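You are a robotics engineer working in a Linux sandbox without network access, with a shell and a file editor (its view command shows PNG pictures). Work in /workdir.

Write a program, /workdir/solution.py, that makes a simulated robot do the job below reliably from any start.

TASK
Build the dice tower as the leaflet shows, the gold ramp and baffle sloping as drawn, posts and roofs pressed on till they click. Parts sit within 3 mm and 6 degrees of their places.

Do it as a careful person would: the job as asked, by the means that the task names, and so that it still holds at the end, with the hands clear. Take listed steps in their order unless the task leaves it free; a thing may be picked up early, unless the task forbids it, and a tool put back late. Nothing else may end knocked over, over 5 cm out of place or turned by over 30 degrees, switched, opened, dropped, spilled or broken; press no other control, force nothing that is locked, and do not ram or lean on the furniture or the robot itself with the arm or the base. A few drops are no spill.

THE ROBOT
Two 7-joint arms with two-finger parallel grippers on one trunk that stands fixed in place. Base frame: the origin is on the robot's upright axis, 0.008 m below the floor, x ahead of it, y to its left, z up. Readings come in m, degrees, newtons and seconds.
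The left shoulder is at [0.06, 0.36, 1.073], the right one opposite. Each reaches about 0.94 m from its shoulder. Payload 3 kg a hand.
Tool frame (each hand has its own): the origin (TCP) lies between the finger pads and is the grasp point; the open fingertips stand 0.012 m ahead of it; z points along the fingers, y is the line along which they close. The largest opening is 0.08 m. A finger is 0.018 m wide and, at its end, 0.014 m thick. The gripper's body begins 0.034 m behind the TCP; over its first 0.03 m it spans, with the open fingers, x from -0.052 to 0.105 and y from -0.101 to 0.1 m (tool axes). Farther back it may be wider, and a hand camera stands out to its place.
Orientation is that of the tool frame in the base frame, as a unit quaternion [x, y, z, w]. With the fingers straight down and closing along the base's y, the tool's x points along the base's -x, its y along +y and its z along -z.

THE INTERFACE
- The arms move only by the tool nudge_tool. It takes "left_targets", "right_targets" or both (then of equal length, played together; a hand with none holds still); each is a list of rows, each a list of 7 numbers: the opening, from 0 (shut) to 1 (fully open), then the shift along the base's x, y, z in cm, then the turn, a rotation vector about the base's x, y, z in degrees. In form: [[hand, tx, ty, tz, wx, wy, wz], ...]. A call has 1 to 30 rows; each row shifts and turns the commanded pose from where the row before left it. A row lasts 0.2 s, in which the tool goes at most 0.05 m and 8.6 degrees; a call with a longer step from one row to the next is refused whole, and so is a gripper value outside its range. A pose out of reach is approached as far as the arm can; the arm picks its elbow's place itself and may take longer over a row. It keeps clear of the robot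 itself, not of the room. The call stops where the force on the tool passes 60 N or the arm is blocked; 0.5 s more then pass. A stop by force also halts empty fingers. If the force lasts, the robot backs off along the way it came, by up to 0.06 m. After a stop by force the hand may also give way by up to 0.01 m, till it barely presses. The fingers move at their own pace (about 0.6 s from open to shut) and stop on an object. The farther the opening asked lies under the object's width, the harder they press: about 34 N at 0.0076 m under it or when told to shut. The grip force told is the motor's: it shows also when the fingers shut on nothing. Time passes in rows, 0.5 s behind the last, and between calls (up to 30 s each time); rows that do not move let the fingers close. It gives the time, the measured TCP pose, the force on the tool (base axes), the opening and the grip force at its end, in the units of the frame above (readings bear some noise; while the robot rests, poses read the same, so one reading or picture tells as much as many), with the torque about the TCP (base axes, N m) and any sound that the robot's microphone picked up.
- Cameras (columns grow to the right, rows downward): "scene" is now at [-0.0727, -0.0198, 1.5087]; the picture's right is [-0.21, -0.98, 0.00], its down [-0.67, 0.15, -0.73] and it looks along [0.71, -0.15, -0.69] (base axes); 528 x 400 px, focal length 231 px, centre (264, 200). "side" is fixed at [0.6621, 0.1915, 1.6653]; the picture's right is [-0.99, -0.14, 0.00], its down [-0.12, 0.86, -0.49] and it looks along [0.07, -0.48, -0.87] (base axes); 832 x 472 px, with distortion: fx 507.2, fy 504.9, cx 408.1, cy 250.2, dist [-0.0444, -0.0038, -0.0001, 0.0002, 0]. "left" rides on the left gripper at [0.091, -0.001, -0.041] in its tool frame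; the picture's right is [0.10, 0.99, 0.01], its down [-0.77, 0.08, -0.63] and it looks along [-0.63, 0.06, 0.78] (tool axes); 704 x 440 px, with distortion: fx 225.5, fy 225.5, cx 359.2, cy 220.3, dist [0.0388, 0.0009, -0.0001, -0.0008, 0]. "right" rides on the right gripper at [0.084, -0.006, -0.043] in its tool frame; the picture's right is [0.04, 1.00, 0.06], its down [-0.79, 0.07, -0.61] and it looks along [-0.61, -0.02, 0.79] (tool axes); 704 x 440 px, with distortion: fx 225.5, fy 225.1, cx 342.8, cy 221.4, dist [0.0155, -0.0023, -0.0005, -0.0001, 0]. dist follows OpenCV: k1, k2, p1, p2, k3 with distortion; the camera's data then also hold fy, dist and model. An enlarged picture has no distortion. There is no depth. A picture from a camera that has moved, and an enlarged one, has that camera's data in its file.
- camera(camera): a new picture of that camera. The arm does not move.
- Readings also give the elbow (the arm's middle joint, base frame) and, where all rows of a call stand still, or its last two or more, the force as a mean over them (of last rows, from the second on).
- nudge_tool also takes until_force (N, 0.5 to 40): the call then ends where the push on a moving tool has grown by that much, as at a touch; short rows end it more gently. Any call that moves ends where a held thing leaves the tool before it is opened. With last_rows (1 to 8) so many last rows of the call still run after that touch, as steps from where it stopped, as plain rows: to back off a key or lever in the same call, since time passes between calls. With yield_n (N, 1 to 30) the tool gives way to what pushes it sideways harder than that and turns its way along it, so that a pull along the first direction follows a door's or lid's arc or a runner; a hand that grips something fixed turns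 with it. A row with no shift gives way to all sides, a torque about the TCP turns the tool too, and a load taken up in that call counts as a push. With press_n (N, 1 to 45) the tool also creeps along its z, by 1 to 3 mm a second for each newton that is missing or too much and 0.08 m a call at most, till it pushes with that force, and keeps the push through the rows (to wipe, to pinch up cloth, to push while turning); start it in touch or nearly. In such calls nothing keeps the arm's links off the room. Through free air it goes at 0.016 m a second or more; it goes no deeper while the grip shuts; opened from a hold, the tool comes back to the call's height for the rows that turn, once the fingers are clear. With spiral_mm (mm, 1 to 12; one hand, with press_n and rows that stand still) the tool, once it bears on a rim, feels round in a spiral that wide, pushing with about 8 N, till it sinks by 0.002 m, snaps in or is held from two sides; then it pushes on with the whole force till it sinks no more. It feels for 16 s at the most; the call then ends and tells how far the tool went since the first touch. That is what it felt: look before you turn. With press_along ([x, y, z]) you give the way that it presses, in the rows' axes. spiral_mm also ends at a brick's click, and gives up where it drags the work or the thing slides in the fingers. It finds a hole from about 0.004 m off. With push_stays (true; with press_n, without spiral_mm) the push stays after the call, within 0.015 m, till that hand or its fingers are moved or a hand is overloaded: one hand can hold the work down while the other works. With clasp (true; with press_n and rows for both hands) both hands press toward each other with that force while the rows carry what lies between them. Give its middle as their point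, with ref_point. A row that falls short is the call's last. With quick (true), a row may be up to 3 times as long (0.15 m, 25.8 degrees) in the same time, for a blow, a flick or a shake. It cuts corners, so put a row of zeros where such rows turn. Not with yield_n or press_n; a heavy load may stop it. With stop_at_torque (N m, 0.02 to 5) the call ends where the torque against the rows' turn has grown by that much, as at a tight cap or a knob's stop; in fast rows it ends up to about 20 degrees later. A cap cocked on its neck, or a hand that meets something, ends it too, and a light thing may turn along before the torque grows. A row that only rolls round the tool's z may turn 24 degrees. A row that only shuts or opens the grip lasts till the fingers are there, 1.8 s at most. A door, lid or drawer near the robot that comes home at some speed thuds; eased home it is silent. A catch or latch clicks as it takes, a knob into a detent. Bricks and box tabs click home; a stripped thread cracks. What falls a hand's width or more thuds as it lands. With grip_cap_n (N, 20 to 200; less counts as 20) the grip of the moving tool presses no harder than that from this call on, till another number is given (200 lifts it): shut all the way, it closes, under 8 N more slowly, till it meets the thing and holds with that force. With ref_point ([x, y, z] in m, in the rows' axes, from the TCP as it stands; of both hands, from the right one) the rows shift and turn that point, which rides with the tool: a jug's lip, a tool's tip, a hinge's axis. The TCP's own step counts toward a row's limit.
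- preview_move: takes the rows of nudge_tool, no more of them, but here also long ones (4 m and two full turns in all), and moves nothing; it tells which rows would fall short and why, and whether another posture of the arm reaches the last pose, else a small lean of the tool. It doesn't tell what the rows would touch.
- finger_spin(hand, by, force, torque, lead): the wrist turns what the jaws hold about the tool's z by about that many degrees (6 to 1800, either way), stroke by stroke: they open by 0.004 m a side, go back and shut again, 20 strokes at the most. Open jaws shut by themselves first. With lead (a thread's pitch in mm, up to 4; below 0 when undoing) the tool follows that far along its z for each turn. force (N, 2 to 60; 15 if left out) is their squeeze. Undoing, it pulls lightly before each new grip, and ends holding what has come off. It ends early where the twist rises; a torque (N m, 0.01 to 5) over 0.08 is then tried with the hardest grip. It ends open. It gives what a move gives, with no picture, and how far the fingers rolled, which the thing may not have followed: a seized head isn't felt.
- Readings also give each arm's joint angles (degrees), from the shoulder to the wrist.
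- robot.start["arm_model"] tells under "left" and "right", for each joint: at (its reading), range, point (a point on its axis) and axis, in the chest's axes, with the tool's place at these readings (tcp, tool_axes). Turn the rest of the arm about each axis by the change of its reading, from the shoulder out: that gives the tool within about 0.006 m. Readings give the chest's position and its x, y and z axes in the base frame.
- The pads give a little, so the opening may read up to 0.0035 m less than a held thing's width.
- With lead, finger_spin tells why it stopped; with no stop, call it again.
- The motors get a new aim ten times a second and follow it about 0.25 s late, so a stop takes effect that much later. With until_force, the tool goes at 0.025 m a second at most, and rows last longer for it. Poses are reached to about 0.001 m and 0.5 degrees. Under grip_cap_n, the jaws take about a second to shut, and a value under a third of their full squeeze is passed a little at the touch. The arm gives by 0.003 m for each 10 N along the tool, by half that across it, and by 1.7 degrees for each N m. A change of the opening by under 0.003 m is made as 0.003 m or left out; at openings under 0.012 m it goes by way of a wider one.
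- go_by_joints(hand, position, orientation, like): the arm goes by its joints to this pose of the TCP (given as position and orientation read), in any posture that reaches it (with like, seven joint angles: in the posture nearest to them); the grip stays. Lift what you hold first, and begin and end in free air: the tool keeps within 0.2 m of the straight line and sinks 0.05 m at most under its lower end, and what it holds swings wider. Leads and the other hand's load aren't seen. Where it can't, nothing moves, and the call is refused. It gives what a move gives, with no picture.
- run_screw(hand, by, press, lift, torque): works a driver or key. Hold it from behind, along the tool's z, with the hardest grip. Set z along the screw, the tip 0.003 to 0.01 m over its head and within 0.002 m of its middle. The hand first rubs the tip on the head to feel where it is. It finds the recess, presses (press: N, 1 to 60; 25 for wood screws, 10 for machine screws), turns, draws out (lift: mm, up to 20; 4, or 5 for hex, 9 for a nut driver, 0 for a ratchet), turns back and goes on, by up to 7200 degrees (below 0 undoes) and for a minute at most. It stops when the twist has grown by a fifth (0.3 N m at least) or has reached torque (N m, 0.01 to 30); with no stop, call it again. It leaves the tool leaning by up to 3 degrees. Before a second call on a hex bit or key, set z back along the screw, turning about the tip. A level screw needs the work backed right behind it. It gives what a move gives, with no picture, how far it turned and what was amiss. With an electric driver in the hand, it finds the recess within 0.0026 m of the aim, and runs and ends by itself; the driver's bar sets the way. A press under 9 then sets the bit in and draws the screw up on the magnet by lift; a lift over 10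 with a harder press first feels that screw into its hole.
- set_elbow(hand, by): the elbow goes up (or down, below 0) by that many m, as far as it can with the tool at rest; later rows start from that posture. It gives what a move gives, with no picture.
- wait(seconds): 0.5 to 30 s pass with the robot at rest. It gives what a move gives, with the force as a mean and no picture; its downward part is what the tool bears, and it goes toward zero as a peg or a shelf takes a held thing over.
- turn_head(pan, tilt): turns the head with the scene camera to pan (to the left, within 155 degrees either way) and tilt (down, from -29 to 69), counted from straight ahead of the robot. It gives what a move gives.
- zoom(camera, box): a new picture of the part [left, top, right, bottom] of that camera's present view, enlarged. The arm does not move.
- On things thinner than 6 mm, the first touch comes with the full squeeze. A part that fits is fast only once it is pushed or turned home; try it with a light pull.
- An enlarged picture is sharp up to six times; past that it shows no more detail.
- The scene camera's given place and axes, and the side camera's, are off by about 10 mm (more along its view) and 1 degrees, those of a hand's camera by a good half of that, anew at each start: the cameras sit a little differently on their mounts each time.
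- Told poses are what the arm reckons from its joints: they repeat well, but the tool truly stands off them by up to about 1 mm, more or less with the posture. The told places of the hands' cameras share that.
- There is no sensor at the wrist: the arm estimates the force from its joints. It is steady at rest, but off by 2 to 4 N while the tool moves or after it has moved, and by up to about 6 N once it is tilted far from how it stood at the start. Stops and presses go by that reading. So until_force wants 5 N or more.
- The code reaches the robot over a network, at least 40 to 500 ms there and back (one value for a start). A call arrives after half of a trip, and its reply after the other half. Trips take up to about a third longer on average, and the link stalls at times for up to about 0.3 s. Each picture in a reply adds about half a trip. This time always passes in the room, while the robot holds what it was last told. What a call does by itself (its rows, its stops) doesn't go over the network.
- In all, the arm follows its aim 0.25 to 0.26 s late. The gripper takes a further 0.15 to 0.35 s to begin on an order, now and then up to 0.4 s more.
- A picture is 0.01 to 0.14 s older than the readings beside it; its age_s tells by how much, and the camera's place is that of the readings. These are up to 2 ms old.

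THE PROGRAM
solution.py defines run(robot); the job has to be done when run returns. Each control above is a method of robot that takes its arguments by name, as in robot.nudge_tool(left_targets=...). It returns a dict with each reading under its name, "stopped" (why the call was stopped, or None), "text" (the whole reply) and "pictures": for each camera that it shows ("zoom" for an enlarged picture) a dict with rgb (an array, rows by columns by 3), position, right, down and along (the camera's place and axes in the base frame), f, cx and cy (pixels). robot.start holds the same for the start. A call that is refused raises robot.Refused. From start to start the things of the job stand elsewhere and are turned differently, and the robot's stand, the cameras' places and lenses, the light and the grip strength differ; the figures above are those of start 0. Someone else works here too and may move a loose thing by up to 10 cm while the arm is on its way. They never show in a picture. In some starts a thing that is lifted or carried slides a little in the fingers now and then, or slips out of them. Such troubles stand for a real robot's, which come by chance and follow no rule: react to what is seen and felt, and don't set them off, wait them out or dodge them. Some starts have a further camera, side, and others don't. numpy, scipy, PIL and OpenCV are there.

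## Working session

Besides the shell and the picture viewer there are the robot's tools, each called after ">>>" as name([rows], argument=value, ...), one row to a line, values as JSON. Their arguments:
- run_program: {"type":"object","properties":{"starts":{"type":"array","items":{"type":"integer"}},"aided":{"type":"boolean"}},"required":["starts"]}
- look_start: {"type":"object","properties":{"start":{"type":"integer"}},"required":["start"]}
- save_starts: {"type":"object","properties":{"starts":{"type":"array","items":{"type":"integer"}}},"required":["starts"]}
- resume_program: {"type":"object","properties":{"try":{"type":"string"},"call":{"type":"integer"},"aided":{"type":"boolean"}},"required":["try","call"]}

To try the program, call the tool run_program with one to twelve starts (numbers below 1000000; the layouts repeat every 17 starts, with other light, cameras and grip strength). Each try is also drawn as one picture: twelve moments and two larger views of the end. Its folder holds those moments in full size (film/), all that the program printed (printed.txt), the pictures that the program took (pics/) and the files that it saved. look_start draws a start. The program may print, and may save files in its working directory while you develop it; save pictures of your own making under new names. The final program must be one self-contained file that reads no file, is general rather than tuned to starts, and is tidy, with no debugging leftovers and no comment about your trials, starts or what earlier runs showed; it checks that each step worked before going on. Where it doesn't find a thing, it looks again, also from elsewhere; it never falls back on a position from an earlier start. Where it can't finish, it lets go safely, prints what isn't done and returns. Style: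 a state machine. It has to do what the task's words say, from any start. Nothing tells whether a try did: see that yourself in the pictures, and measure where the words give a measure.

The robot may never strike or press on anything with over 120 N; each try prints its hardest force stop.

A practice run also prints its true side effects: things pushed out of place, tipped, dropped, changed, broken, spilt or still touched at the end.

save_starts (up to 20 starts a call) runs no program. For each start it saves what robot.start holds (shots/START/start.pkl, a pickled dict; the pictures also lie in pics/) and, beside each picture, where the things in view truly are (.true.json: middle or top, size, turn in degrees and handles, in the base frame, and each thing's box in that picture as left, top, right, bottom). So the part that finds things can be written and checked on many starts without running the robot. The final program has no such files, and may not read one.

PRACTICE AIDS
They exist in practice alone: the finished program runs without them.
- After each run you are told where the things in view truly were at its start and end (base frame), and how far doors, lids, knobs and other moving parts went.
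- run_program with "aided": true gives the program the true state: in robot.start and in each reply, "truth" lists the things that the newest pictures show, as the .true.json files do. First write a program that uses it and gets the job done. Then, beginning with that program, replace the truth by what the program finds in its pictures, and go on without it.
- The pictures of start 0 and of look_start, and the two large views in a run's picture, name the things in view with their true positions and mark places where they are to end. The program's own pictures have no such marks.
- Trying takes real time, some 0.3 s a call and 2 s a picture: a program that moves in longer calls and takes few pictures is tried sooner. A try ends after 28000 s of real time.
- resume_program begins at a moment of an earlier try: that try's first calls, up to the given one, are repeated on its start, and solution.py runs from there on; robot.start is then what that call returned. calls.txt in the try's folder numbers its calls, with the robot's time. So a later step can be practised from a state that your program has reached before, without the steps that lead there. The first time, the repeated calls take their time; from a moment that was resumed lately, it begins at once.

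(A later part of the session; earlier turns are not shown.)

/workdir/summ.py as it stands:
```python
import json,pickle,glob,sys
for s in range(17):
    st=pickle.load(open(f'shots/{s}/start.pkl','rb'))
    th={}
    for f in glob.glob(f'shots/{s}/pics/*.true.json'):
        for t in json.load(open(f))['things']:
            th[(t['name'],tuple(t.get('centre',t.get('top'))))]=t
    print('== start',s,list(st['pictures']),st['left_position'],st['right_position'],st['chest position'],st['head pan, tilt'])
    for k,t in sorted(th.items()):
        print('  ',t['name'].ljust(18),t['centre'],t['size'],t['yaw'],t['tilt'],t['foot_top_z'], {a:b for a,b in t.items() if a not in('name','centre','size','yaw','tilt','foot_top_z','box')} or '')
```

View /workdir/v/a.png

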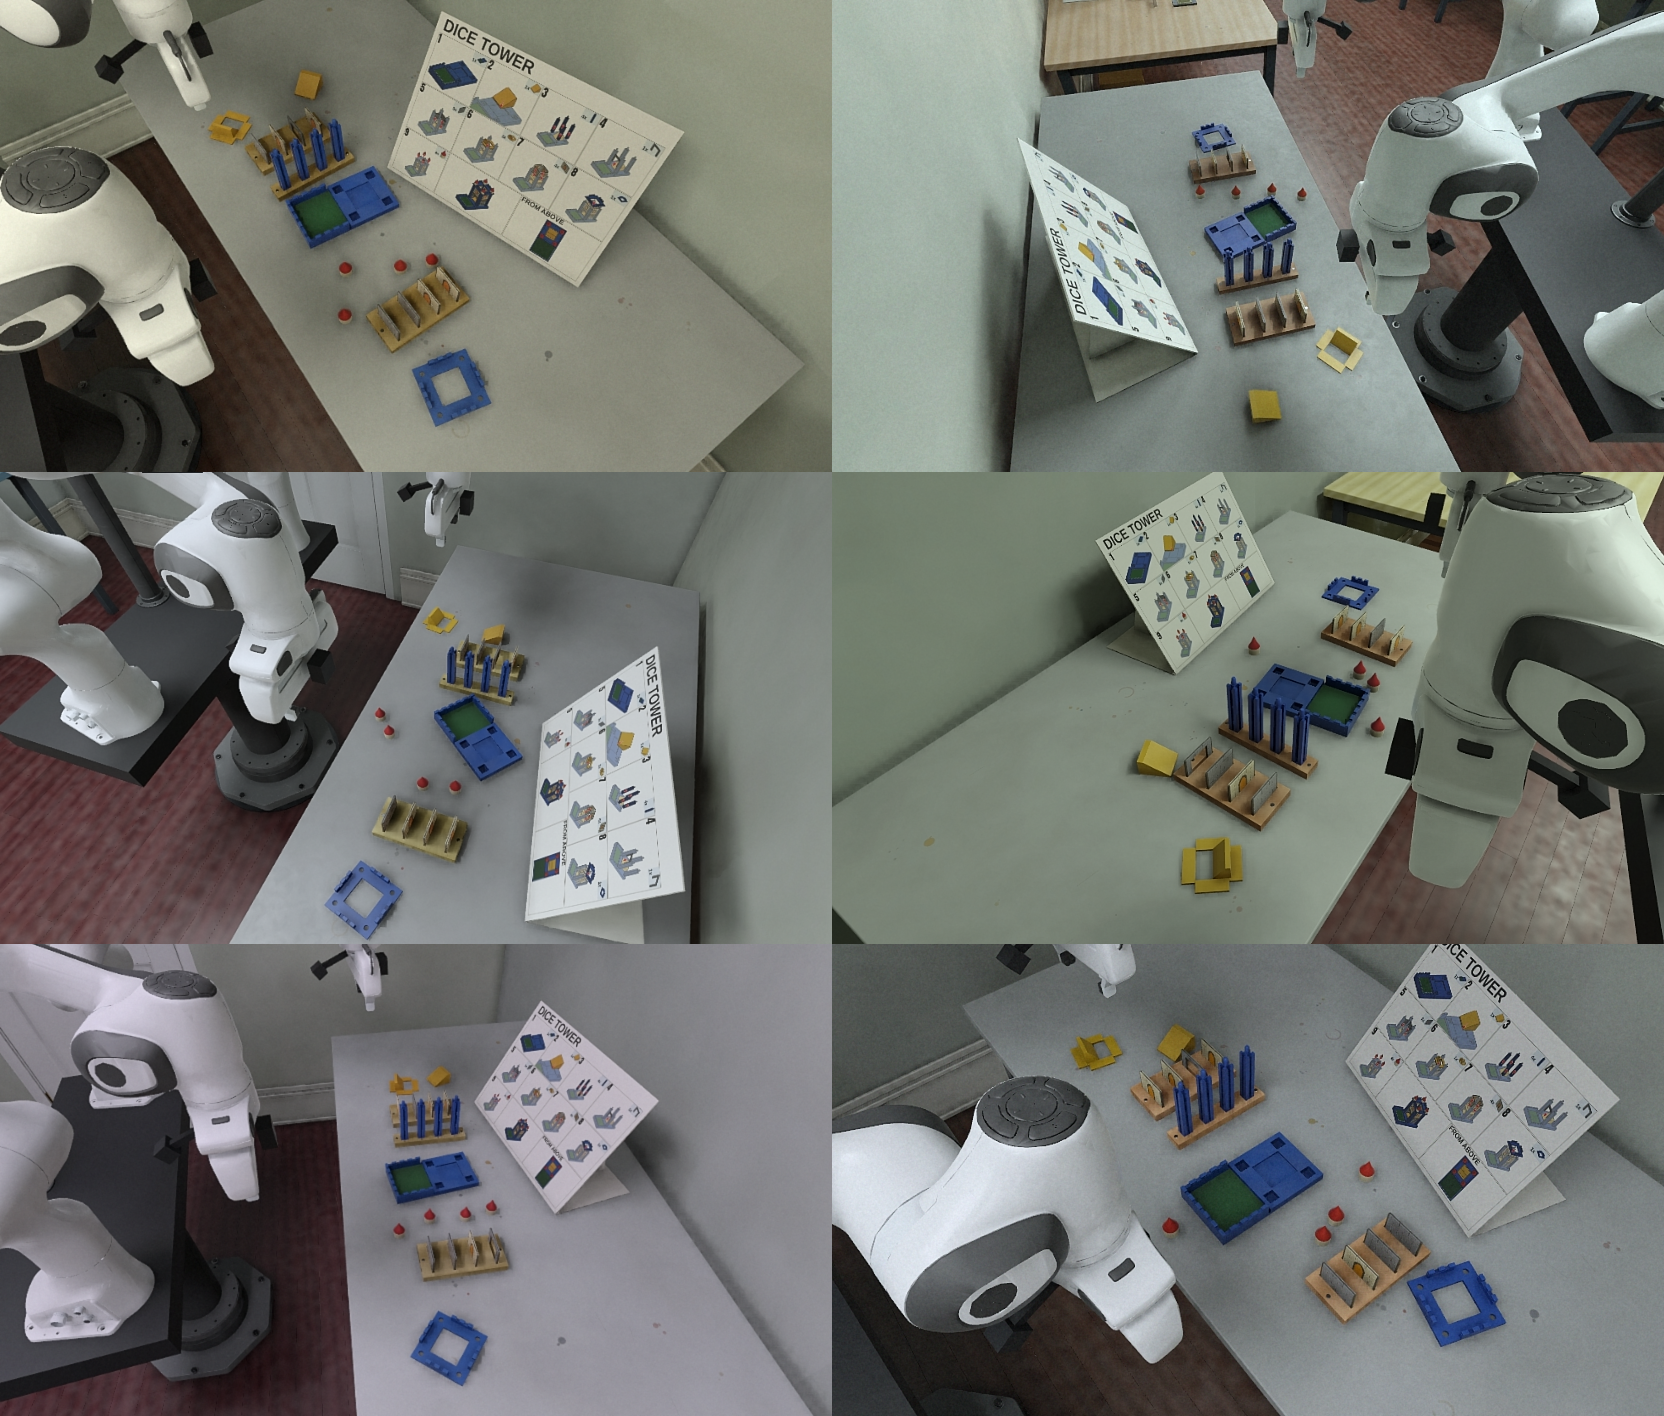

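```bash
cd /workdir && python3 summ.py | grep -v "wall\|post" ; cat > solution.py <<'E'
import numpy as np
from PIL import Image
def run(robot):
    r=robot.zoom(camera='scene',box=[245,105,330,170])
    print({k:(v if k!='pictures' else {c:{a:(b.shape if a=='rgb' else b) for a,b in p.items()} for c,p in v.items()}) for k,v in r.items()})
    robot.zoom(camera='side',box=[110,30,340,300])
    robot.zoom(camera='side',box=[330,200,470,320])
    robot.zoom(camera='side',box=[320,365,440,470])
    robot.zoom(camera='side',box=[400,65,520,205])
    print(robot.start.get('truth'))
    print([m for m in dir(robot) if not m.startswith('_')])
E
```

```text
== start 0 ['scene', 'right', 'left', 'side'] [0.608, 0.0016, 1.0052] [0.3929, -0.3459, 1.0862] [0.0, 0.0003, 1.0731] [-12.2, 43.5]
   battlement crown   [0.697, -0.77, 0.757] [0.102, 0.102, 0.019] -121.0 0 [0.747, 0.766] 
   dice baffle        [0.705, 0.052, 0.762] [0.084, 0.084, 0.029] -115.0 0 [0.747, 0.777] 
   dice ramp          [0.793, -0.009, 0.763] [0.049, 0.053, 0.031] -112.0 0 [0.747, 0.779] 
   tower courtyard    [0.769, -0.309, 0.762] [0.109, 0.197, 0.029] -90.0 0 [0.748, 0.777] 
== start 1 ['scene', 'right', 'left', 'side'] [0.6115, 0.1078, 1.0275] [0.4769, -0.2788, 1.0332] [-0.0, -0.0001, 1.0729] [-0.9, 42.8]
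   battlement crown   [0.779, -0.455, 0.745] [0.101, 0.101, 0.019] -98.0 0 [0.735, 0.754] 
   dice baffle        [0.662, 0.271, 0.75] [0.084, 0.084, 0.029] -49.0 0 [0.735, 0.765] 
   dice ramp          [0.862, 0.29, 0.751] [0.049, 0.053, 0.031] -48.0 0 [0.735, 0.767] 
   tower courtyard    [0.784, -0.042, 0.75] [0.109, 0.197, 0.029] -90.0 0 [0.735, 0.765] 
== start 2 ['scene', 'right', 'left', 'side'] [0.6025, 0.3152, 0.9867] [0.6532, -0.245, 1.0215] [0.0001, 0.0001, 1.073] [8.0, 42.9]
   battlement crown   [0.865, -0.327, 0.746] [0.099, 0.099, 0.018] -67.0 0 [0.736, 0.755] 
   dice baffle        [0.604, 0.332, 0.751] [0.082, 0.082, 0.029] -40.0 0 [0.736, 0.765] 
   dice ramp          [0.756, 0.439, 0.752] [0.048, 0.051, 0.03] -83.0 0 [0.736, 0.767] 
   tower courtyard    [0.769, 0.025, 0.751] [0.107, 0.192, 0.029] -61.0 0 [0.736, 0.765] 
== start 3 ['scene', 'right', 'left', 'side'] [0.6548, 0.1466, 1.0119] [0.5885, -0.3766, 1.0254] [0.0002, -0.0, 1.0731] [-2.5, 42.7]
   battlement crown   [0.731, -0.574, 0.743] [0.097, 0.097, 0.018] -107.0 0 [0.735, 0.752] 
   dice baffle        [0.637, 0.152, 0.749] [0.08, 0.08, 0.028] -101.0 0 [0.735, 0.763] 
   dice ramp          [0.783, 0.135, 0.75] [0.047, 0.05, 0.03] -86.0 0 [0.735, 0.764] 
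   tower courtyard    [0.828, -0.185, 0.749] [0.104, 0.188, 0.028] -131.0 0 [0.735, 0.763] 
== start 4 ['scene', 'right', 'left', 'side'] [0.4823, 0.0519, 1.0311] [0.5243, -0.4378, 1.0258] [-0.0001, -0.0, 1.0728] [-19.3, 42.5]
   battlement crown   [0.728, -0.748, 0.741] [0.102, 0.102, 0.019] -102.0 0 [0.732, 0.751] 
   dice baffle        [0.738, 0.02, 0.747] [0.084, 0.084, 0.029] -65.0 0 [0.732, 0.761] 
   dice ramp          [0.899, -0.118, 0.748] [0.049, 0.053, 0.031] -77.0 0 [0.732, 0.763] 
   tower courtyard    [0.712, -0.355, 0.747] [0.11, 0.198, 0.029] -97.0 0 [0.732, 0.761] 
== start 5 ['scene', 'right', 'left', 'side'] [0.6767, 0.0403, 1.0674] [0.3901, -0.4228, 1.0394] [-0.0001, 0.0001, 1.0731] [-11.6, 39.7]
   battlement crown   [0.642, -0.658, 0.759] [0.1, 0.1, 0.018] -137.0 0 [0.749, 0.768] 
   dice baffle        [0.782, 0.118, 0.764] [0.083, 0.083, 0.029] -103.0 0 [0.749, 0.778] 
   dice ramp          [0.885, 0.114, 0.765] [0.048, 0.052, 0.031] -77.0 0 [0.749, 0.78] 
   tower courtyard    [0.741, -0.26, 0.764] [0.108, 0.194, 0.029] -90.0 0 [0.749, 0.778] 
== start 6 ['scene', 'right', 'left', 'side'] [0.6635, 0.0371, 1.0562] [0.4067, -0.3467, 1.0083] [0.0002, 0.0, 1.073] [-6.8, 42.7]
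   battlement crown   [0.799, -0.568, 0.756] [0.103, 0.103, 0.019] -115.0 0 [0.747, 0.765] 
   dice baffle        [0.73, 0.2, 0.761] [0.085, 0.085, 0.03] -107.0 0 [0.747, 0.776] 
   dice ramp          [0.844, 0.102, 0.762] [0.049, 0.053, 0.032] -86.0 0 [0.747, 0.778] 
   tower courtyard    [0.728, -0.226, 0.761] [0.111, 0.2, 0.03] -96.0 0 [0.747, 0.776] 
== start 7 ['scene', 'right', 'left', 'side'] [0.5201, 0.0314, 1.0879] [0.4926, -0.3698, 0.9925] [-0.0, -0.0001, 1.073] [-17.4, 44.2]
   battlement crown   [0.744, -0.659, 0.749] [0.097, 0.097, 0.018] -74.0 0 [0.741, 0.758] 
   dice baffle        [0.641, 0.036, 0.754] [0.08, 0.08, 0.028] -108.0 0 [0.74, 0.768] 
   dice ramp          [0.848, -0.03, 0.755] [0.047, 0.05, 0.03] -107.0 0 [0.74, 0.77] 
   tower courtyard    [0.67, -0.286, 0.754] [0.104, 0.188, 0.028] -117.0 0 [0.74, 0.768] 
== start 8 ['scene', 'right', 'left', 'side'] [0.4852, 0.1798, 0.991] [0.5046, -0.3515, 1.0706] [-0.0001, -0.0, 1.0729] [-2.9, 43.4]
   battlement crown   [0.854, -0.527, 0.74] [0.1, 0.1, 0.018] -72.0 0 [0.731, 0.75] 
   dice baffle        [0.692, 0.186, 0.746] [0.083, 0.083, 0.029] -51.0 0 [0.731, 0.76] 
   dice ramp          [0.892, 0.23, 0.747] [0.048, 0.052, 0.031] -44.0 0 [0.731, 0.762] 
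   tower courtyard    [0.738, -0.174, 0.746] [0.108, 0.195, 0.029] -99.0 0 [0.731, 0.76] 
== start 9 ['scene', 'right', 'left', 'side'] [0.6089, 0.2684, 0.9821] [0.6003, -0.306, 1.0042] [-0.0, 0.0001, 1.0731] [-1.6, 43.3]
   battlement crown   [0.813, -0.528, 0.745] [0.104, 0.104, 0.019] -39.0 0 [0.736, 0.755] 
   dice baffle        [0.686, 0.217, 0.751] [0.086, 0.086, 0.03] -116.0 0 [0.736, 0.766] 
   dice ramp          [0.833, 0.278, 0.752] [0.05, 0.054, 0.032] -81.0 0 [0.736, 0.768] 
   tower courtyard    [0.789, -0.15, 0.751] [0.112, 0.202, 0.03] -62.0 0 [0.736, 0.766] 
== start 10 ['scene', 'right', 'left', 'side'] [0.6136, 0.2553, 0.9893] [0.4917, -0.2144, 1.0431] [-0.0001, -0.0001, 1.073] [0.6, 43.5]
   battlement crown   [0.823, -0.439, 0.747] [0.097, 0.097, 0.018] -105.0 0 [0.738, 0.756] 
   dice baffle        [0.644, 0.322, 0.752] [0.08, 0.08, 0.028] -51.0 0 [0.738, 0.766] 
   dice ramp          [0.943, 0.299, 0.753] [0.047, 0.05, 0.03] -127.0 0 [0.738, 0.768] 
   tower courtyard    [0.729, -0.05, 0.752] [0.105, 0.189, 0.028] -83.0 0 [0.738, 0.766] 
== start 11 ['scene', 'right', 'left', 'side'] [0.6336, 0.2215, 1.038] [0.6547, -0.2434, 1.0921] [-0.0002, 0.0, 1.0729] [0.6, 42.8]
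   battlement crown   [0.809, -0.53, 0.755] [0.099, 0.099, 0.018] -115.0 0 [0.746, 0.764] 
   dice baffle        [0.652, 0.246, 0.76] [0.081, 0.081, 0.028] -65.0 0 [0.746, 0.774] 
   dice ramp          [0.874, -0.229, 0.761] [0.047, 0.051, 0.03] -114.0 0 [0.746, 0.776] 
   tower courtyard    [0.754, -0.109, 0.76] [0.106, 0.191, 0.028] -65.0 0 [0.746, 0.774] 
== start 12 ['scene', 'right', 'left', 'side'] [0.6156, 0.126, 1.0041] [0.513, -0.3561, 1.0027] [-0.0001, -0.0001, 1.0729] [-10.9, 42.5]
   battlement crown   [0.63, -0.521, 0.744] [0.098, 0.098, 0.018] -96.0 0 [0.735, 0.753] 
   dice baffle        [0.72, 0.211, 0.749] [0.081, 0.081, 0.028] -129.0 0 [0.735, 0.763] 
   dice ramp          [0.911, 0.165, 0.75] [0.047, 0.051, 0.03] -76.0 0 [0.735, 0.765] 
   tower courtyard    [0.828, -0.161, 0.749] [0.106, 0.191, 0.028] -83.0 0 [0.735, 0.763] 
== start 13 ['scene', 'right', 'left', 'side'] [0.4909, 0.1508, 1.0589] [0.4496, -0.3124, 1.0297] [-0.0, 0.0, 1.073] [-14.1, 36.3]
   battlement crown   [0.637, -0.606, 0.755] [0.097, 0.097, 0.018] -111.0 0 [0.746, 0.764] 
   dice baffle        [0.607, 0.11, 0.76] [0.08, 0.08, 0.028] -117.0 0 [0.746, 0.774] 
   dice ramp          [0.84, 0.163, 0.761] [0.047, 0.051, 0.03] -73.0 0 [0.746, 0.776] 
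   tower courtyard    [0.684, -0.159, 0.76] [0.105, 0.189, 0.028] -95.0 0 [0.746, 0.774] 
== start 14 ['scene', 'right', 'left', 'side'] [0.5535, 0.0171, 1.071] [0.4474, -0.3213, 1.024] [-0.0002, -0.0001, 1.0729] [-10.6, 43.2]
   battlement crown   [0.704, -0.59, 0.746] [0.1, 0.1, 0.018] -116.0 0 [0.737, 0.755] 
   dice baffle        [0.647, 0.121, 0.751] [0.082, 0.082, 0.029] -87.0 0 [0.737, 0.765] 
   dice ramp          [0.784, 0.087, 0.752] [0.048, 0.052, 0.031] -53.0 0 [0.737, 0.767] 
   tower courtyard    [0.784, -0.204, 0.751] [0.107, 0.194, 0.029] -78.0 0 [0.737, 0.765] 
== start 15 ['scene', 'right', 'left', 'side'] [0.5282, 0.1022, 1.0213] [0.5802, -0.3819, 1.0519] [-0.0001, 0.0001, 1.073] [-7.1, 41.5]
   battlement crown   [0.696, -0.53, 0.758] [0.102, 0.102, 0.019] -91.0 0 [0.749, 0.768] 
   dice baffle        [0.695, 0.194, 0.764] [0.084, 0.084, 0.029] -77.0 0 [0.749, 0.779] 
   dice ramp          [0.888, 0.175, 0.765] [0.049, 0.053, 0.031] -70.0 0 [0.749, 0.781] 
   tower courtyard    [0.824, -0.146, 0.764] [0.11, 0.198, 0.029] -125.0 0 [0.749, 0.779] 
== start 16 ['scene', 'right', 'left', 'side'] [0.6898, 0.0365, 1.0114] [0.4881, -0.4725, 1.0922] [-0.0, -0.0001, 1.073] [-15.9, 41.8]
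   battlement crown   [0.74, -0.69, 0.755] [0.096, 0.096, 0.018] -78.0 0 [0.746, 0.764] 
   dice baffle        [0.722, 0.049, 0.76] [0.08, 0.08, 0.028] -132.0 0 [0.746, 0.774] 
   dice ramp          [0.899, 0.089, 0.761] [0.046, 0.05, 0.03] -83.0 0 [0.746, 0.776] 
   tower courtyard    [0.716, -0.285, 0.76] [0.104, 0.187, 0.028] -101.0 0 [0.746, 0.774] 
```

>>> run_program(starts=[0], aided=true)

```text
start 0: the program ran to its end; ended at 3 s after 5 calls; force stops 0; side effects: none; picture: runs/002_start0/film.png
truly, at the start (base frame, m): tower courtyard middle [0.769, -0.309, 0.762], turned -90.0 degrees; dice ramp middle [0.793, -0.009, 0.763], turned -112.0 degrees; gate wall middle [0.699, -0.572, 0.776], turned 76.0 degrees; window wall middle [0.616, -0.551, 0.776], turned -104.0 degrees; plain wall middle [0.658, -0.561, 0.776], turned -104.0 degrees; window wall middle [0.729, -0.095, 0.776], turned -104.0 degrees; plain wall middle [0.741, -0.582, 0.776], turned -104.0 degrees; window wall middle [0.771, -0.105, 0.776], turned 76.0 degrees; plain wall middle [0.854, -0.126, 0.776], turned -104.0 degrees; window wall middle [0.813, -0.115, 0.776], turned -104.0 degrees; dice baffle middle [0.705, 0.052, 0.762], turned -115.0 degrees; battlement crown middle [0.697, -0.77, 0.757], turned -121.0 degrees; grooved post middle [0.705, -0.192, 0.814], turned -104.0 degrees; grooved post middle [0.747, -0.202, 0.814], turned -104.0 degrees; grooved post middle [0.789, -0.212, 0.814], turned -104.0 degrees; grooved post middle [0.83, -0.223, 0.814], turned -104.0 degrees
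truly, at the end (base frame, m): tower courtyard middle [0.769, -0.309, 0.762], turned -90.0 degrees; dice ramp middle [0.793, -0.009, 0.763], turned -112.0 degrees; gate wall middle [0.699, -0.572, 0.776], turned 76.0 degrees; window wall middle [0.616, -0.551, 0.776], turned -104.0 degrees; plain wall middle [0.658, -0.561, 0.776], turned -104.0 degrees; window wall middle [0.729, -0.095, 0.776], turned -104.0 degrees; plain wall middle [0.741, -0.582, 0.776], turned -104.0 degrees; window wall middle [0.771, -0.105, 0.776], turned 76.0 degrees; plain wall middle [0.854, -0.126, 0.776], turned -104.0 degrees; window wall middle [0.813, -0.115, 0.776], turned -104.0 degrees; dice baffle middle [0.705, 0.052, 0.762], turned -115.0 degrees; battlement crown middle [0.697, -0.77, 0.757], turned -121.0 degrees; grooved post middle [0.705, -0.192, 0.814], turned -104.0 degrees; grooved post middle [0.747, -0.202, 0.814], turned -104.0 degrees; grooved post middle [0.789, -0.212, 0.814], turned -104.0 degrees; grooved post middle [0.83, -0.223, 0.814], turned -104.0 degrees
array([-0.673 ,  0.1461, -0.7251]), 'along': array([ 0.7086, -0.1539, -0.6887]), 'f': 1420.9, 'cx': 119.4, 'cy': 584.6, 'age_s': 0.051, 'rgb': (400, 528, 3)}}}
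[{'name': 'tower courtyard', 'centre': [0.769, -0.309, 0.762], 'size': [0.109, 0.197, 0.029], 'yaw': -90.0, 'tilt': 0, 'foot_top_z': [0.748, 0.777]}, {'name': 'dice ramp', 'centre': [0.793, -0.009, 0.763], 'size': [0.049, 0.053, 0.031], 'yaw': -112.0, 'tilt': 0, 'foot_top_z': [0.747, 0.779]}, {'name': 'gate wall', 'centre': [0.699, -0.572, 0.776], 'size': [0.065, 0.004, 0.049], 'yaw': 76.0, 'tilt': 0, 'foot_top_z': [0.751, 0.8]}, {'name': 'window wall', 'centre': [0.616, -0.551, 0.776], 'size': [0.065, 0.004, 0.049], 'yaw': -104.0, 'tilt': 0, 'foot_top_z': [0.751, 0.8]}, {'name': 'plain wall', 'centre': [0.658, -0.561, 0.776], 'size': [0.065, 0.004, 0.049], 'yaw': -104.0, 'tilt': 0, 'foot_top_z': [0.751, 0.8]}, {'name': 'window wall', 'centre': [0.729, -0.095, 0.776], 'size': [0.065, 0.004, 0.049], 'yaw': -104.0, 'tilt': 0, 'foot_top_z': [0.751, 0.8]}, {'name': 'plain wall', 'centre': [0.741, -0.582, 0.776], 'size': [0.065, 0.004, 0.049], 'yaw': -104.0, 'tilt': 0, 'foot_top_z': [0.751, 0.8]}, {'name': 'window wall', 'centre': [0.771, -0.105, 0.776], 'size': [0.065, 0.004, 0.049], 'yaw': 76.0, 'tilt': 0, 'foot_top_z': [0.751, 0.8]}, {'name': 'plain wall', 'centre': [0.854, -0.126, 0.776], 'size': [0.065, 0.004, 0.049], 'yaw': -104.0, 'tilt': 0, 'foot_top_z': [0.751, 0.8]}, {'name': 'window wall', 'centre': [0.813, -0.115, 0.776], 'size': [0.065, 0.004, 0.049], 'yaw': -104.0, 'tilt': 0, 'foot_top_z': [0.751, 0.8]}, {'name': 'dice baffle', 'centre': [0.705, 0.052, 0.762], 'size': [0.084, 0.084, 0.029], 'yaw': -115.0, 'tilt': 0, 'foot_top_z': [0.747, 0.777]}, {'name': 'battlement crown', 'centre': [0.697, -0.77, 0.757], 'size': [0.102, 0.102, 0.019], 'yaw': -121.0, 'tilt': 0, 'foot_top_z': [0.747, 0.766]}, {'name': 'grooved post', 'centre': [0.705, -0.192, 0.814], 'size': [0.018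, 0.018, 0.126], 'yaw': -104.0, 'tilt': 0, 'foot_top_z': [0.751, 0.877]}, {'name': 'grooved post', 'centre': [0.747, -0.202, 0.814], 'size': [0.018, 0.018, 0.126], 'yaw': -104.0, 'tilt': 0, 'foot_top_z': [0.751, 0.877]}, {'name': 'grooved post', 'centre': [0.789, -0.212, 0.814], 'size': [0.018, 0.018, 0.126], 'yaw': -104.0, 'tilt': 0, 'foot_top_z': [0.751, 0.877]}, {'name': 'grooved post', 'centre': [0.83, -0.223, 0.814], 'size': [0.018, 0.018, 0.126], 'yaw': -104.0, 'tilt': 0, 'foot_top_z': [0.751, 0.877]}]
['Refused', 'start']
```

```bash
cd /workdir && ls -R runs | head -60; cat runs/002_start0/calls.txt; head -c 3000 runs/002_start0/printed.txt
```

```text
runs:
002_start0

runs/002_start0:
calls.txt
film
film.png
pics
printed.txt
solution.py

runs/002_start0/film:
00_0s.png
01_0s.png
02_0s.png
03_0s.png
04_0s.png
05_0s.png
06_3s.png
07_3s.png
08_3s.png
09_3s.png
10_3s.png
11_3s.png

runs/002_start0/pics:
000_left.json
000_left.png
000_right.json
000_right.png
000_scene.json
000_scene.png
000_side.json
000_side.png
001_zoom.json
001_zoom.png
002_zoom.json
002_zoom.png
003_zoom.json
003_zoom.png
004_zoom.json
004_zoom.png
005_zoom.json
005_zoom.png
1 0.2 s zoom
2 0.8 s zoom
3 1.5 s zoom
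4 2.1 s zoom
5 2.8 s zoom
{'stopped': None, 'text': '6.15 times; it has an f, cx and cy of its own', '6.15 times; it has an f, cx and cy of its own': '', 'truth': [{'name': 'tower courtyard', 'centre': [0.769, -0.309, 0.762], 'size': [0.109, 0.197, 0.029], 'yaw': -90.0, 'tilt': 0, 'foot_top_z': [0.748, 0.777]}, {'name': 'dice ramp', 'centre': [0.793, -0.009, 0.763], 'size': [0.049, 0.053, 0.031], 'yaw': -112.0, 'tilt': 0, 'foot_top_z': [0.747, 0.779]}, {'name': 'gate wall', 'centre': [0.699, -0.572, 0.776], 'size': [0.065, 0.004, 0.049], 'yaw': 76.0, 'tilt': 0, 'foot_top_z': [0.751, 0.8]}, {'name': 'window wall', 'centre': [0.616, -0.551, 0.776], 'size': [0.065, 0.004, 0.049], 'yaw': -104.0, 'tilt': 0, 'foot_top_z': [0.751, 0.8]}, {'name': 'plain wall', 'centre': [0.658, -0.561, 0.776], 'size': [0.065, 0.004, 0.049], 'yaw': -104.0, 'tilt': 0, 'foot_top_z': [0.751, 0.8]}, {'name': 'window wall', 'centre': [0.729, -0.095, 0.776], 'size': [0.065, 0.004, 0.049], 'yaw': -104.0, 'tilt': 0, 'foot_top_z': [0.751, 0.8]}, {'name': 'plain wall', 'centre': [0.741, -0.582, 0.776], 'size': [0.065, 0.004, 0.049], 'yaw': -104.0, 'tilt': 0, 'foot_top_z': [0.751, 0.8]}, {'name': 'window wall', 'centre': [0.771, -0.105, 0.776], 'size': [0.065, 0.004, 0.049], 'yaw': 76.0, 'tilt': 0, 'foot_top_z': [0.751, 0.8]}, {'name': 'plain wall', 'centre': [0.854, -0.126, 0.776], 'size': [0.065, 0.004, 0.049], 'yaw': -104.0, 'tilt': 0, 'foot_top_z': [0.751, 0.8]}, {'name': 'window wall', 'centre': [0.813, -0.115, 0.776], 'size': [0.065, 0.004, 0.049], 'yaw': -104.0, 'tilt': 0, 'foot_top_z': [0.751, 0.8]}, {'name': 'dice baffle', 'centre': [0.705, 0.052, 0.762], 'size': [0.084, 0.084, 0.029], 'yaw': -115.0, 'tilt': 0, 'foot_top_z': [0.747, 0.777]}, {'name': 'battlement crown', 'centre': [0.697, -0.77, 0.757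], 'size': [0.102, 0.102, 0.019], 'yaw': -121.0, 'tilt': 0, 'foot_top_z': [0.747, 0.766]}, {'name': 'grooved post', 'centre': [0.705, -0.192, 0.814], 'size': [0.018, 0.018, 0.126], 'yaw': -104.0, 'tilt': 0, 'foot_top_z': [0.751, 0.877]}, {'name': 'grooved post', 'centre': [0.747, -0.202, 0.814], 'size': [0.018, 0.018, 0.126], 'yaw': -104.0, 'tilt': 0, 'foot_top_z': [0.751, 0.877]}, {'name': 'grooved post', 'centre': [0.789, -0.212, 0.814], 'size': [0.018, 0.018, 0.126], 'yaw': -104.0, 'tilt': 0, 'foot_top_z': [0.751, 0.877]}, {'name': 'grooved post', 'centre': [0.83, -0.223, 0.814], 'size': [0.018, 0.018, 0.126], 'yaw': -104.0, 'tilt': 0, 'foot_top_z': [0.751, 0.877]}], 'pictures': {'zoom': {'position': array([-0.0727, -0.0198,  1.5087]), 'right': array([-0.2122, -0.9772,  0.    ]), 'down': array([-0.673 ,  0.1461, -0.7251]), 'along': array([ 0.7086, -0.1539, -0.6887]), 'f': 1420.9, 'cx': 119.4, 'cy': 584.6, 'age_s': 0.051, 'rgb': (400, 528, 3)}}}
[{'name': 'tower courtyard', 'centre': [0.769, -0.309, 0.762], 'size': [0.109, 0.197, 0.029], 'yaw': -90.0, 'tilt': 0, 'foot_top_z': [0.748, 0.777]}, {'name': 'dice ramp', 'centre': [0.793, -0.009, 0.763], 'size': [0.049, 0.053, 0.031], 'yaw': -112.0, 'tilt': 
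```

View /workdir/runs/002_start0/film.png

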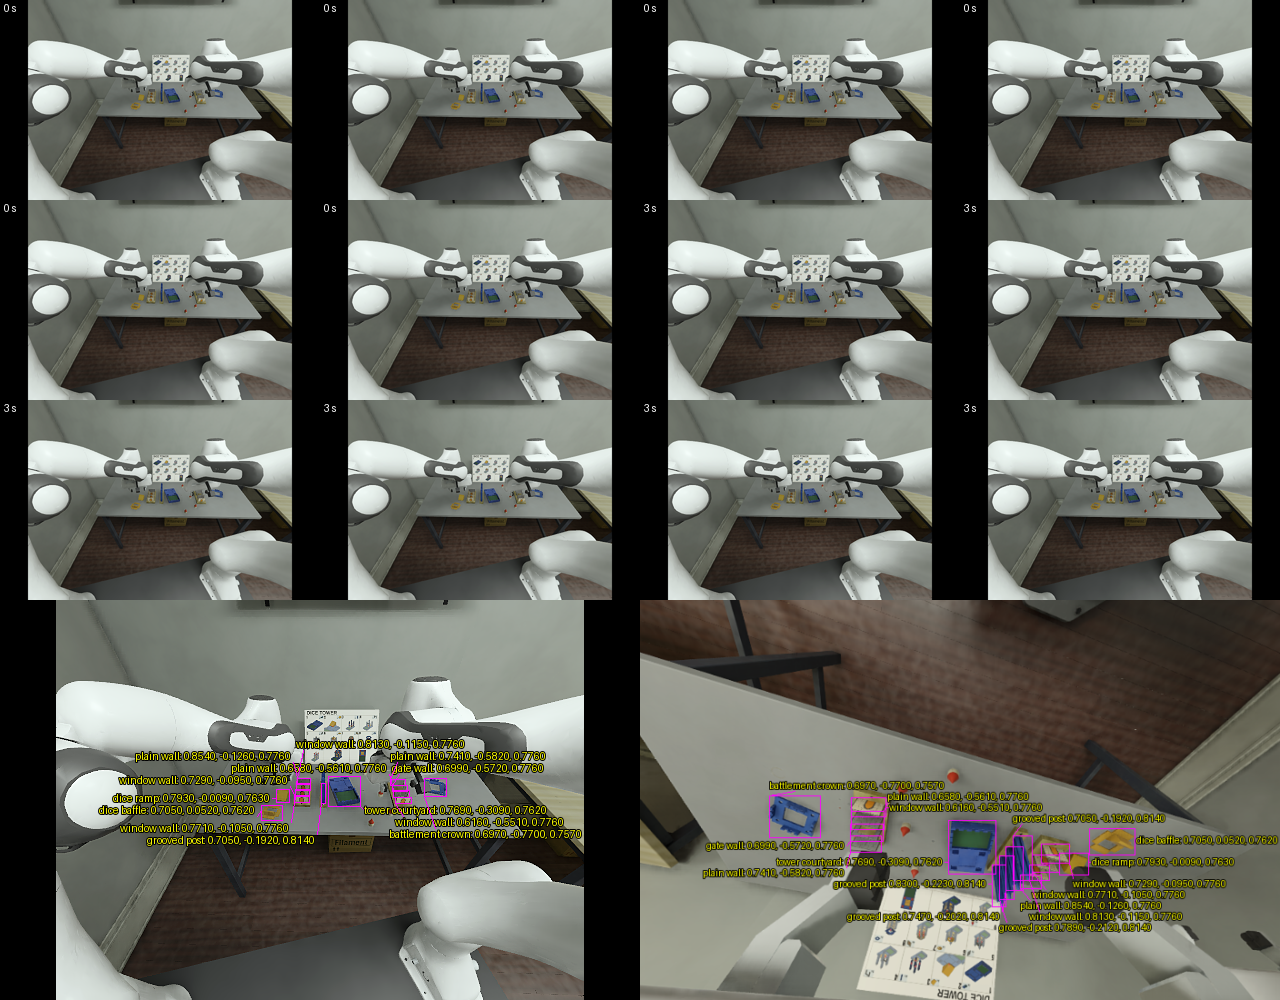

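View /workdir/runs/002_start0/pics/001_zoom.png

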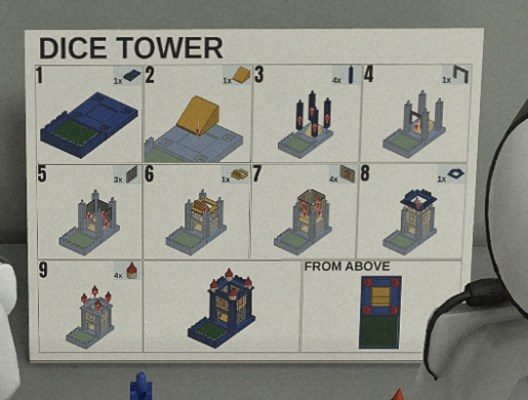

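```bash
cd /workdir && cat > mont.py <<'E'
import sys
from PIL import Image, ImageDraw
# usage: mont.py out cols scale files...
out=sys.argv[1]; cols=int(sys.argv[2]); sc=float(sys.argv[3]); fs=sys.argv[4:]
ims=[Image.open(f).convert('RGB') for f in fs]
ims=[i.resize((int(i.width*sc),int(i.height*sc)),Image.LANCZOS) for i in ims]
w=max(i.width for i in ims);h=max(i.height for i in ims)
W=Image.new('RGB',(w*cols,h*((len(ims)+cols-1)//cols)))
for k,i in enumerate(ims):
    d=ImageDraw.Draw(i); t='/'.join(fs[k].split('/')[-3:]).replace('/pics','')
    d.rectangle([0,0,6*len(t)+4,12],fill=(0,0,0)); d.text((2,0),t,fill=(255,255,0))
    W.paste(i,((k%cols)*w,(k//cols)*h))
W.save(out)
E
python3 mont.py v/a.png 2 1 runs/002_start0/pics/00[2-5]_zoom.png
```

```text
(no output)
```

View /workdir/v/a.png

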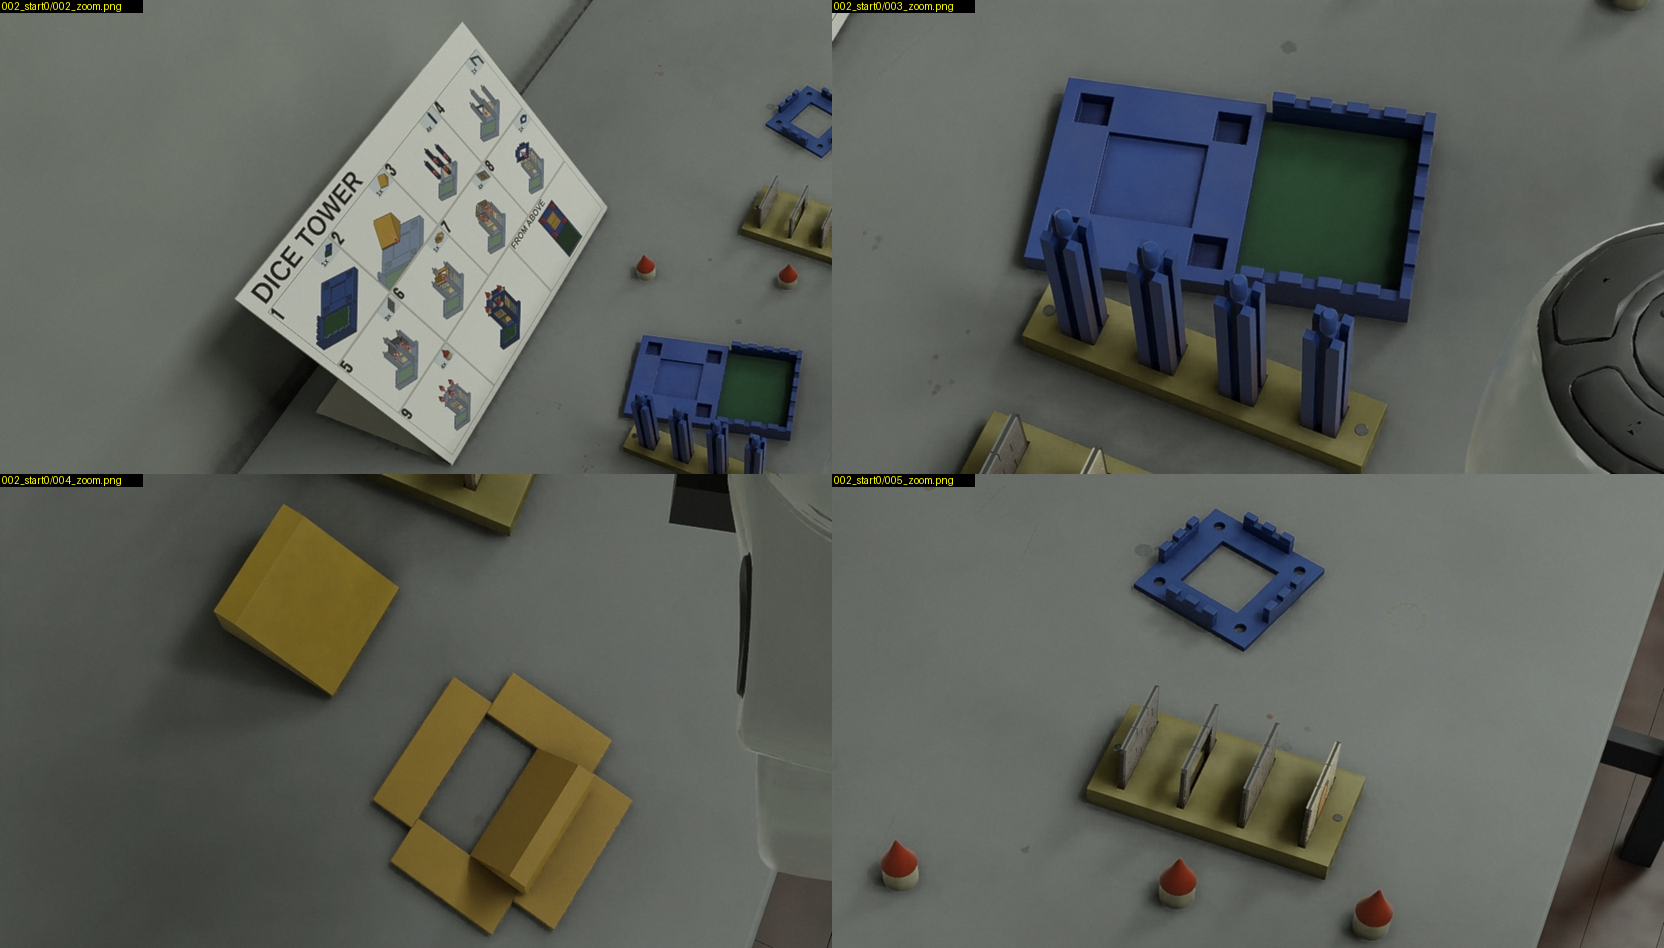

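```bash
cd /workdir && mkdir -p dev && cat > dev/lib0.py <<'E'
import numpy as np, cv2, time
from scipy.spatial.transform import Rotation as Rot
def Rz(d): return Rot.from_euler('z',d,degrees=True).as_matrix()
def Ry(d): return Rot.from_euler('y',d,degrees=True).as_matrix()
def Rx(d): return Rot.from_euler('x',d,degrees=True).as_matrix()
DOWN=np.diag([-1.,1,-1])
def ori(yaw,pitch=0): return Rz(yaw)@Ry(-pitch)@DOWN   # pitch>0: fingers point forward
def project(c,P):
    d=np.atleast_2d(P)-c['position']
    z=d@c['along']; x=d@c['right']/z; y=d@c['down']/z
    if 'dist' in c:
        k1,k2,p1,p2,k3=c['dist']; r2=x*x+y*y; g=1+k1*r2+k2*r2*r2+k3*r2**3
        x,y=x*g+2*p1*x*y+p2*(r2+2*x*x), y*g+p1*(r2+2*y*y)+2*p2*x*y
    return np.c_[c['cx']+c['f']*x,c['cy']+c.get('fy',c['f'])*y]
class B:
    def __init__(s,robot):
        s.r=robot; s.last=robot.start; s.open={'left':1.,'right':1.}
        s.mount={}
        for h in ('left','right'):
            c=robot.start['pictures'].get(h) or robot.camera(camera=h)['pictures'][h]
            p,R=s.pose(h)
            m=dict(c); m['position']=R.T@(c['position']-p)
            for k in('right','down','along'): m[k]=R.T@c[k]
            s.mount[h]=m
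    def pose(s,h): return np.array(s.last[h+'_position']),Rot.from_quat(s.last[h+'_orientation']).as_matrix()
    def cam(s,h):
        p,R=s.pose(h); m=dict(s.mount[h]); m['position']=p+R@m['position']
        for k in('right','down','along'): m[k]=R@m[k]
        return m
    def nudge(s,h,rows,**kw):
        t=time.time()
        s.last=s.r.nudge_tool(**{h+'_targets':[[float(v) for v in r] for r in rows]},**kw)
        L=s.last
        print('nudge',h,len(rows),'t',L['clock'],L[h+'_position'],L[h+'_orientation'],'F',L[h+'_contact_force'],'w',L[h+'_width'],L['stopped'],list(L['pictures']),'real %.1f'%(time.time()-t))
        return L
    def move(s,h,p=None,R=None,op=None,step=0.04,**kw):
        p0,R0=s.pose(h)
        p=p0 if p is None else np.array(p); R=R0 if R is None else R
        if op is not None: s.open[h]=op
        w=Rot.from_matrix(R@R0.T).as_rotvec(degrees=True); d=p-p0
        n=int(max(1,np.ceil(np.linalg.norm(d)/step),np.ceil(np.linalg.norm(w)/8)))
        rows=[[s.open[h],*(d*100/n),*(w/n)]]*n
        for i in range(0,n,30): L=s.nudge(h,rows[i:i+30],**kw)
        return L
    def zoom(s,h,P,size):
        c=s.cam(h); u=project(c,P)[0]; z=(np.array(P)-c['position'])@c['along']
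        hh=c['f']*size/z/2; hw=hh*1.6
        box=[u[0]-hw,u[1]-hh,u[0]+hw,u[1]+hh]
        try:
            r=s.r.zoom(camera=h,box=[float(b) for b in box]); print('zoom',np.round(box),r['text'])
            return r['pictures']['zoom']
        except s.r.Refused as e: print('refused',box,e)
E
cat dev/lib0.py > solution.py; cat >> solution.py <<'E'
def run(robot):
    b=B(robot)
    L=b.move('right',[0.8,-0.33,1.12],ori(-14,0))
    print(L['text'])
    robot.camera(camera='right')
    L=b.move('right',[0.85,-0.34,1.05],ori(-14,25))
    robot.camera(camera='right')
    print(robot.preview_move(right_targets=[[1,10,0,0,0,0,0],[1,30,0,0,0,0,0]]))
E
```

```text
(no output)
```

>>> run_program(starts=[0])

```text
start 0: the program ran to its end; ended at 7 s after 5 calls; force stops 0; side effects: none; picture: runs/003_start0/film.png
truly, at the start (base frame, m): tower courtyard middle [0.769, -0.309, 0.762], turned -90.0 degrees; dice ramp middle [0.793, -0.009, 0.763], turned -112.0 degrees; gate wall middle [0.699, -0.572, 0.776], turned 76.0 degrees; window wall middle [0.616, -0.551, 0.776], turned -104.0 degrees; plain wall middle [0.658, -0.561, 0.776], turned -104.0 degrees; window wall middle [0.729, -0.095, 0.776], turned -104.0 degrees; plain wall middle [0.741, -0.582, 0.776], turned -104.0 degrees; window wall middle [0.771, -0.105, 0.776], turned 76.0 degrees; plain wall middle [0.854, -0.126, 0.776], turned -104.0 degrees; window wall middle [0.813, -0.115, 0.776], turned -104.0 degrees; dice baffle middle [0.705, 0.052, 0.762], turned -115.0 degrees; battlement crown middle [0.697, -0.77, 0.757], turned -121.0 degrees; grooved post middle [0.705, -0.192, 0.814], turned -104.0 degrees; grooved post middle [0.747, -0.202, 0.814], turned -104.0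 degrees; grooved post middle [0.789, -0.212, 0.814], turned -104.0 degrees; grooved post middle [0.83, -0.223, 0.814], turned -104.0 degrees
truly, at the end (base frame, m): tower courtyard middle [0.769, -0.309, 0.762], turned -90.0 degrees; dice ramp middle [0.793, -0.009, 0.763], turned -112.0 degrees; gate wall middle [0.699, -0.572, 0.776], turned 76.0 degrees; window wall middle [0.616, -0.551, 0.776], turned -104.0 degrees; plain wall middle [0.658, -0.561, 0.776], turned -104.0 degrees; window wall middle [0.729, -0.095, 0.776], turned -104.0 degrees; plain wall middle [0.741, -0.582, 0.776], turned -104.0 degrees; window wall middle [0.771, -0.105, 0.776], turned 76.0 degrees; plain wall middle [0.854, -0.126, 0.776], turned -104.0 degrees; window wall middle [0.813, -0.115, 0.776], turned -104.0 degrees; dice baffle middle [0.705, 0.052, 0.762], turned -115.0 degrees; battlement crown middle [0.697, -0.77, 0.757], turned -121.0 degrees; grooved post middle [0.705, -0.192, 0.814], turned -104.0 degrees; grooved post middle [0.747, -0.202, 0.814], turned -104.0 degrees; grooved post middle [0.789, -0.212, 0.814], turned -104.0 degrees; grooved post middle [0.83, -0.223, 0.814], turned -104.0 degrees
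nudge right 11 t 3.0 [0.7992, -0.3306, 1.1207] [0.121, 0.993, -0.001, 0.0] F [0.8, 1.8, 0.4] w 0.0801 None [] real 1.4
clock: 3.0
left_position: [0.6076, 0.0015, 1.0055]
left_orientation: [0.0, 1.0, 0.0, 0.001]
left_contact_force: [-3.3, 0.3, 0.4]
left_torque: [0.06, -0.38, -0.14]
left_width: 0.0801
left_grasp_force: 0.1
left_joint angles: [27.7, 21.9, 6.3, 98.6, -2.7, 59.6, 34.9]
left_elbow: [0.228, 0.262, 1.3361]
right_position: [0.7992, -0.3306, 1.1207]
right_orientation: [0.121, 0.993, -0.001, 0.0]
right_contact_force: [0.8, 1.8, 0.4]
right_torque: [-0.21, 0.12, 0.04]
right_width: 0.0801
right_grasp_force: 0.1
right_joint angles: [2.0, 39.4, 0.6, 53.5, -0.5, 87.1, 16.3]
right_elbow: [0.324, -0.35, 1.2649]
right joints allow a turn about the tool's z of: [110.0, -230.0]
chest position: [-0.0003, 0.0004, 1.0731]
chest axes: [[1.0, 0.0, 0.0003], [0.0, 1.0, -0.0001], [-0.0003, 0.0001, 1.0]]
head pan, tilt: [-12.3, 43.5]
nudge right 4 t 5.5 [0.8509, -0.3405, 1.0499] [0.119, 0.969, -0.025, 0.215] F [-0.1, 1.4, -0.4] w 0.0801 None [] real 1.0
{'stopped': None, 'text': 'right hand would fall short: row 1, 2 (row 1: the arm is stretched; short by 0.018 m and 0.0 degrees; no clear posture reaches the last pose from here)', 'right hand would fall short': 'row 1, 2 (row 1: the arm is stretched; short by 0.018 m and 0.0 degrees; no clear posture reaches the last pose from here)', 'pictures': {}}
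```

```bash
cd /workdir && ls runs/003_start0/pics; python3 mont.py v/a.png 2 1 runs/003_start0/pics/00[1-9]*.png
```

```text
000_left.json
000_left.png
000_right.json
000_right.png
000_scene.json
000_scene.png
000_side.json
000_side.png
002_right.json
002_right.png
005_right.json
005_right.png
```

View /workdir/v/a.png

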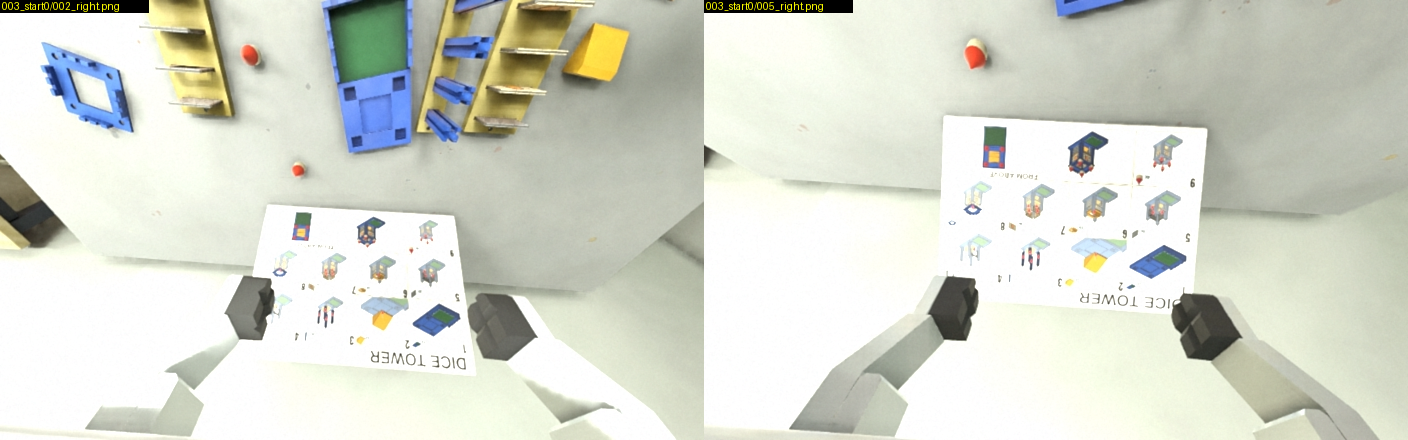

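```bash
cd /workdir && cat dev/lib0.py > solution.py; cat >> solution.py <<'E'
def run(robot):
    b=B(robot)
    L=b.move('right',[0.8,-0.33,1.12],ori(-14,0))
    L=b.move('right',[0.85,-0.34,1.05],ori(-14,25))
    for (u,v) in [(395,252),(327,255),(272,250),(458,208),(396,203),(334,200),(272,198),(382,153),(290,148),(463,153)]:
        robot.zoom(camera='right',box=[u-45,v-28,u+45,v+28])
E
```

```text
(no output)
```

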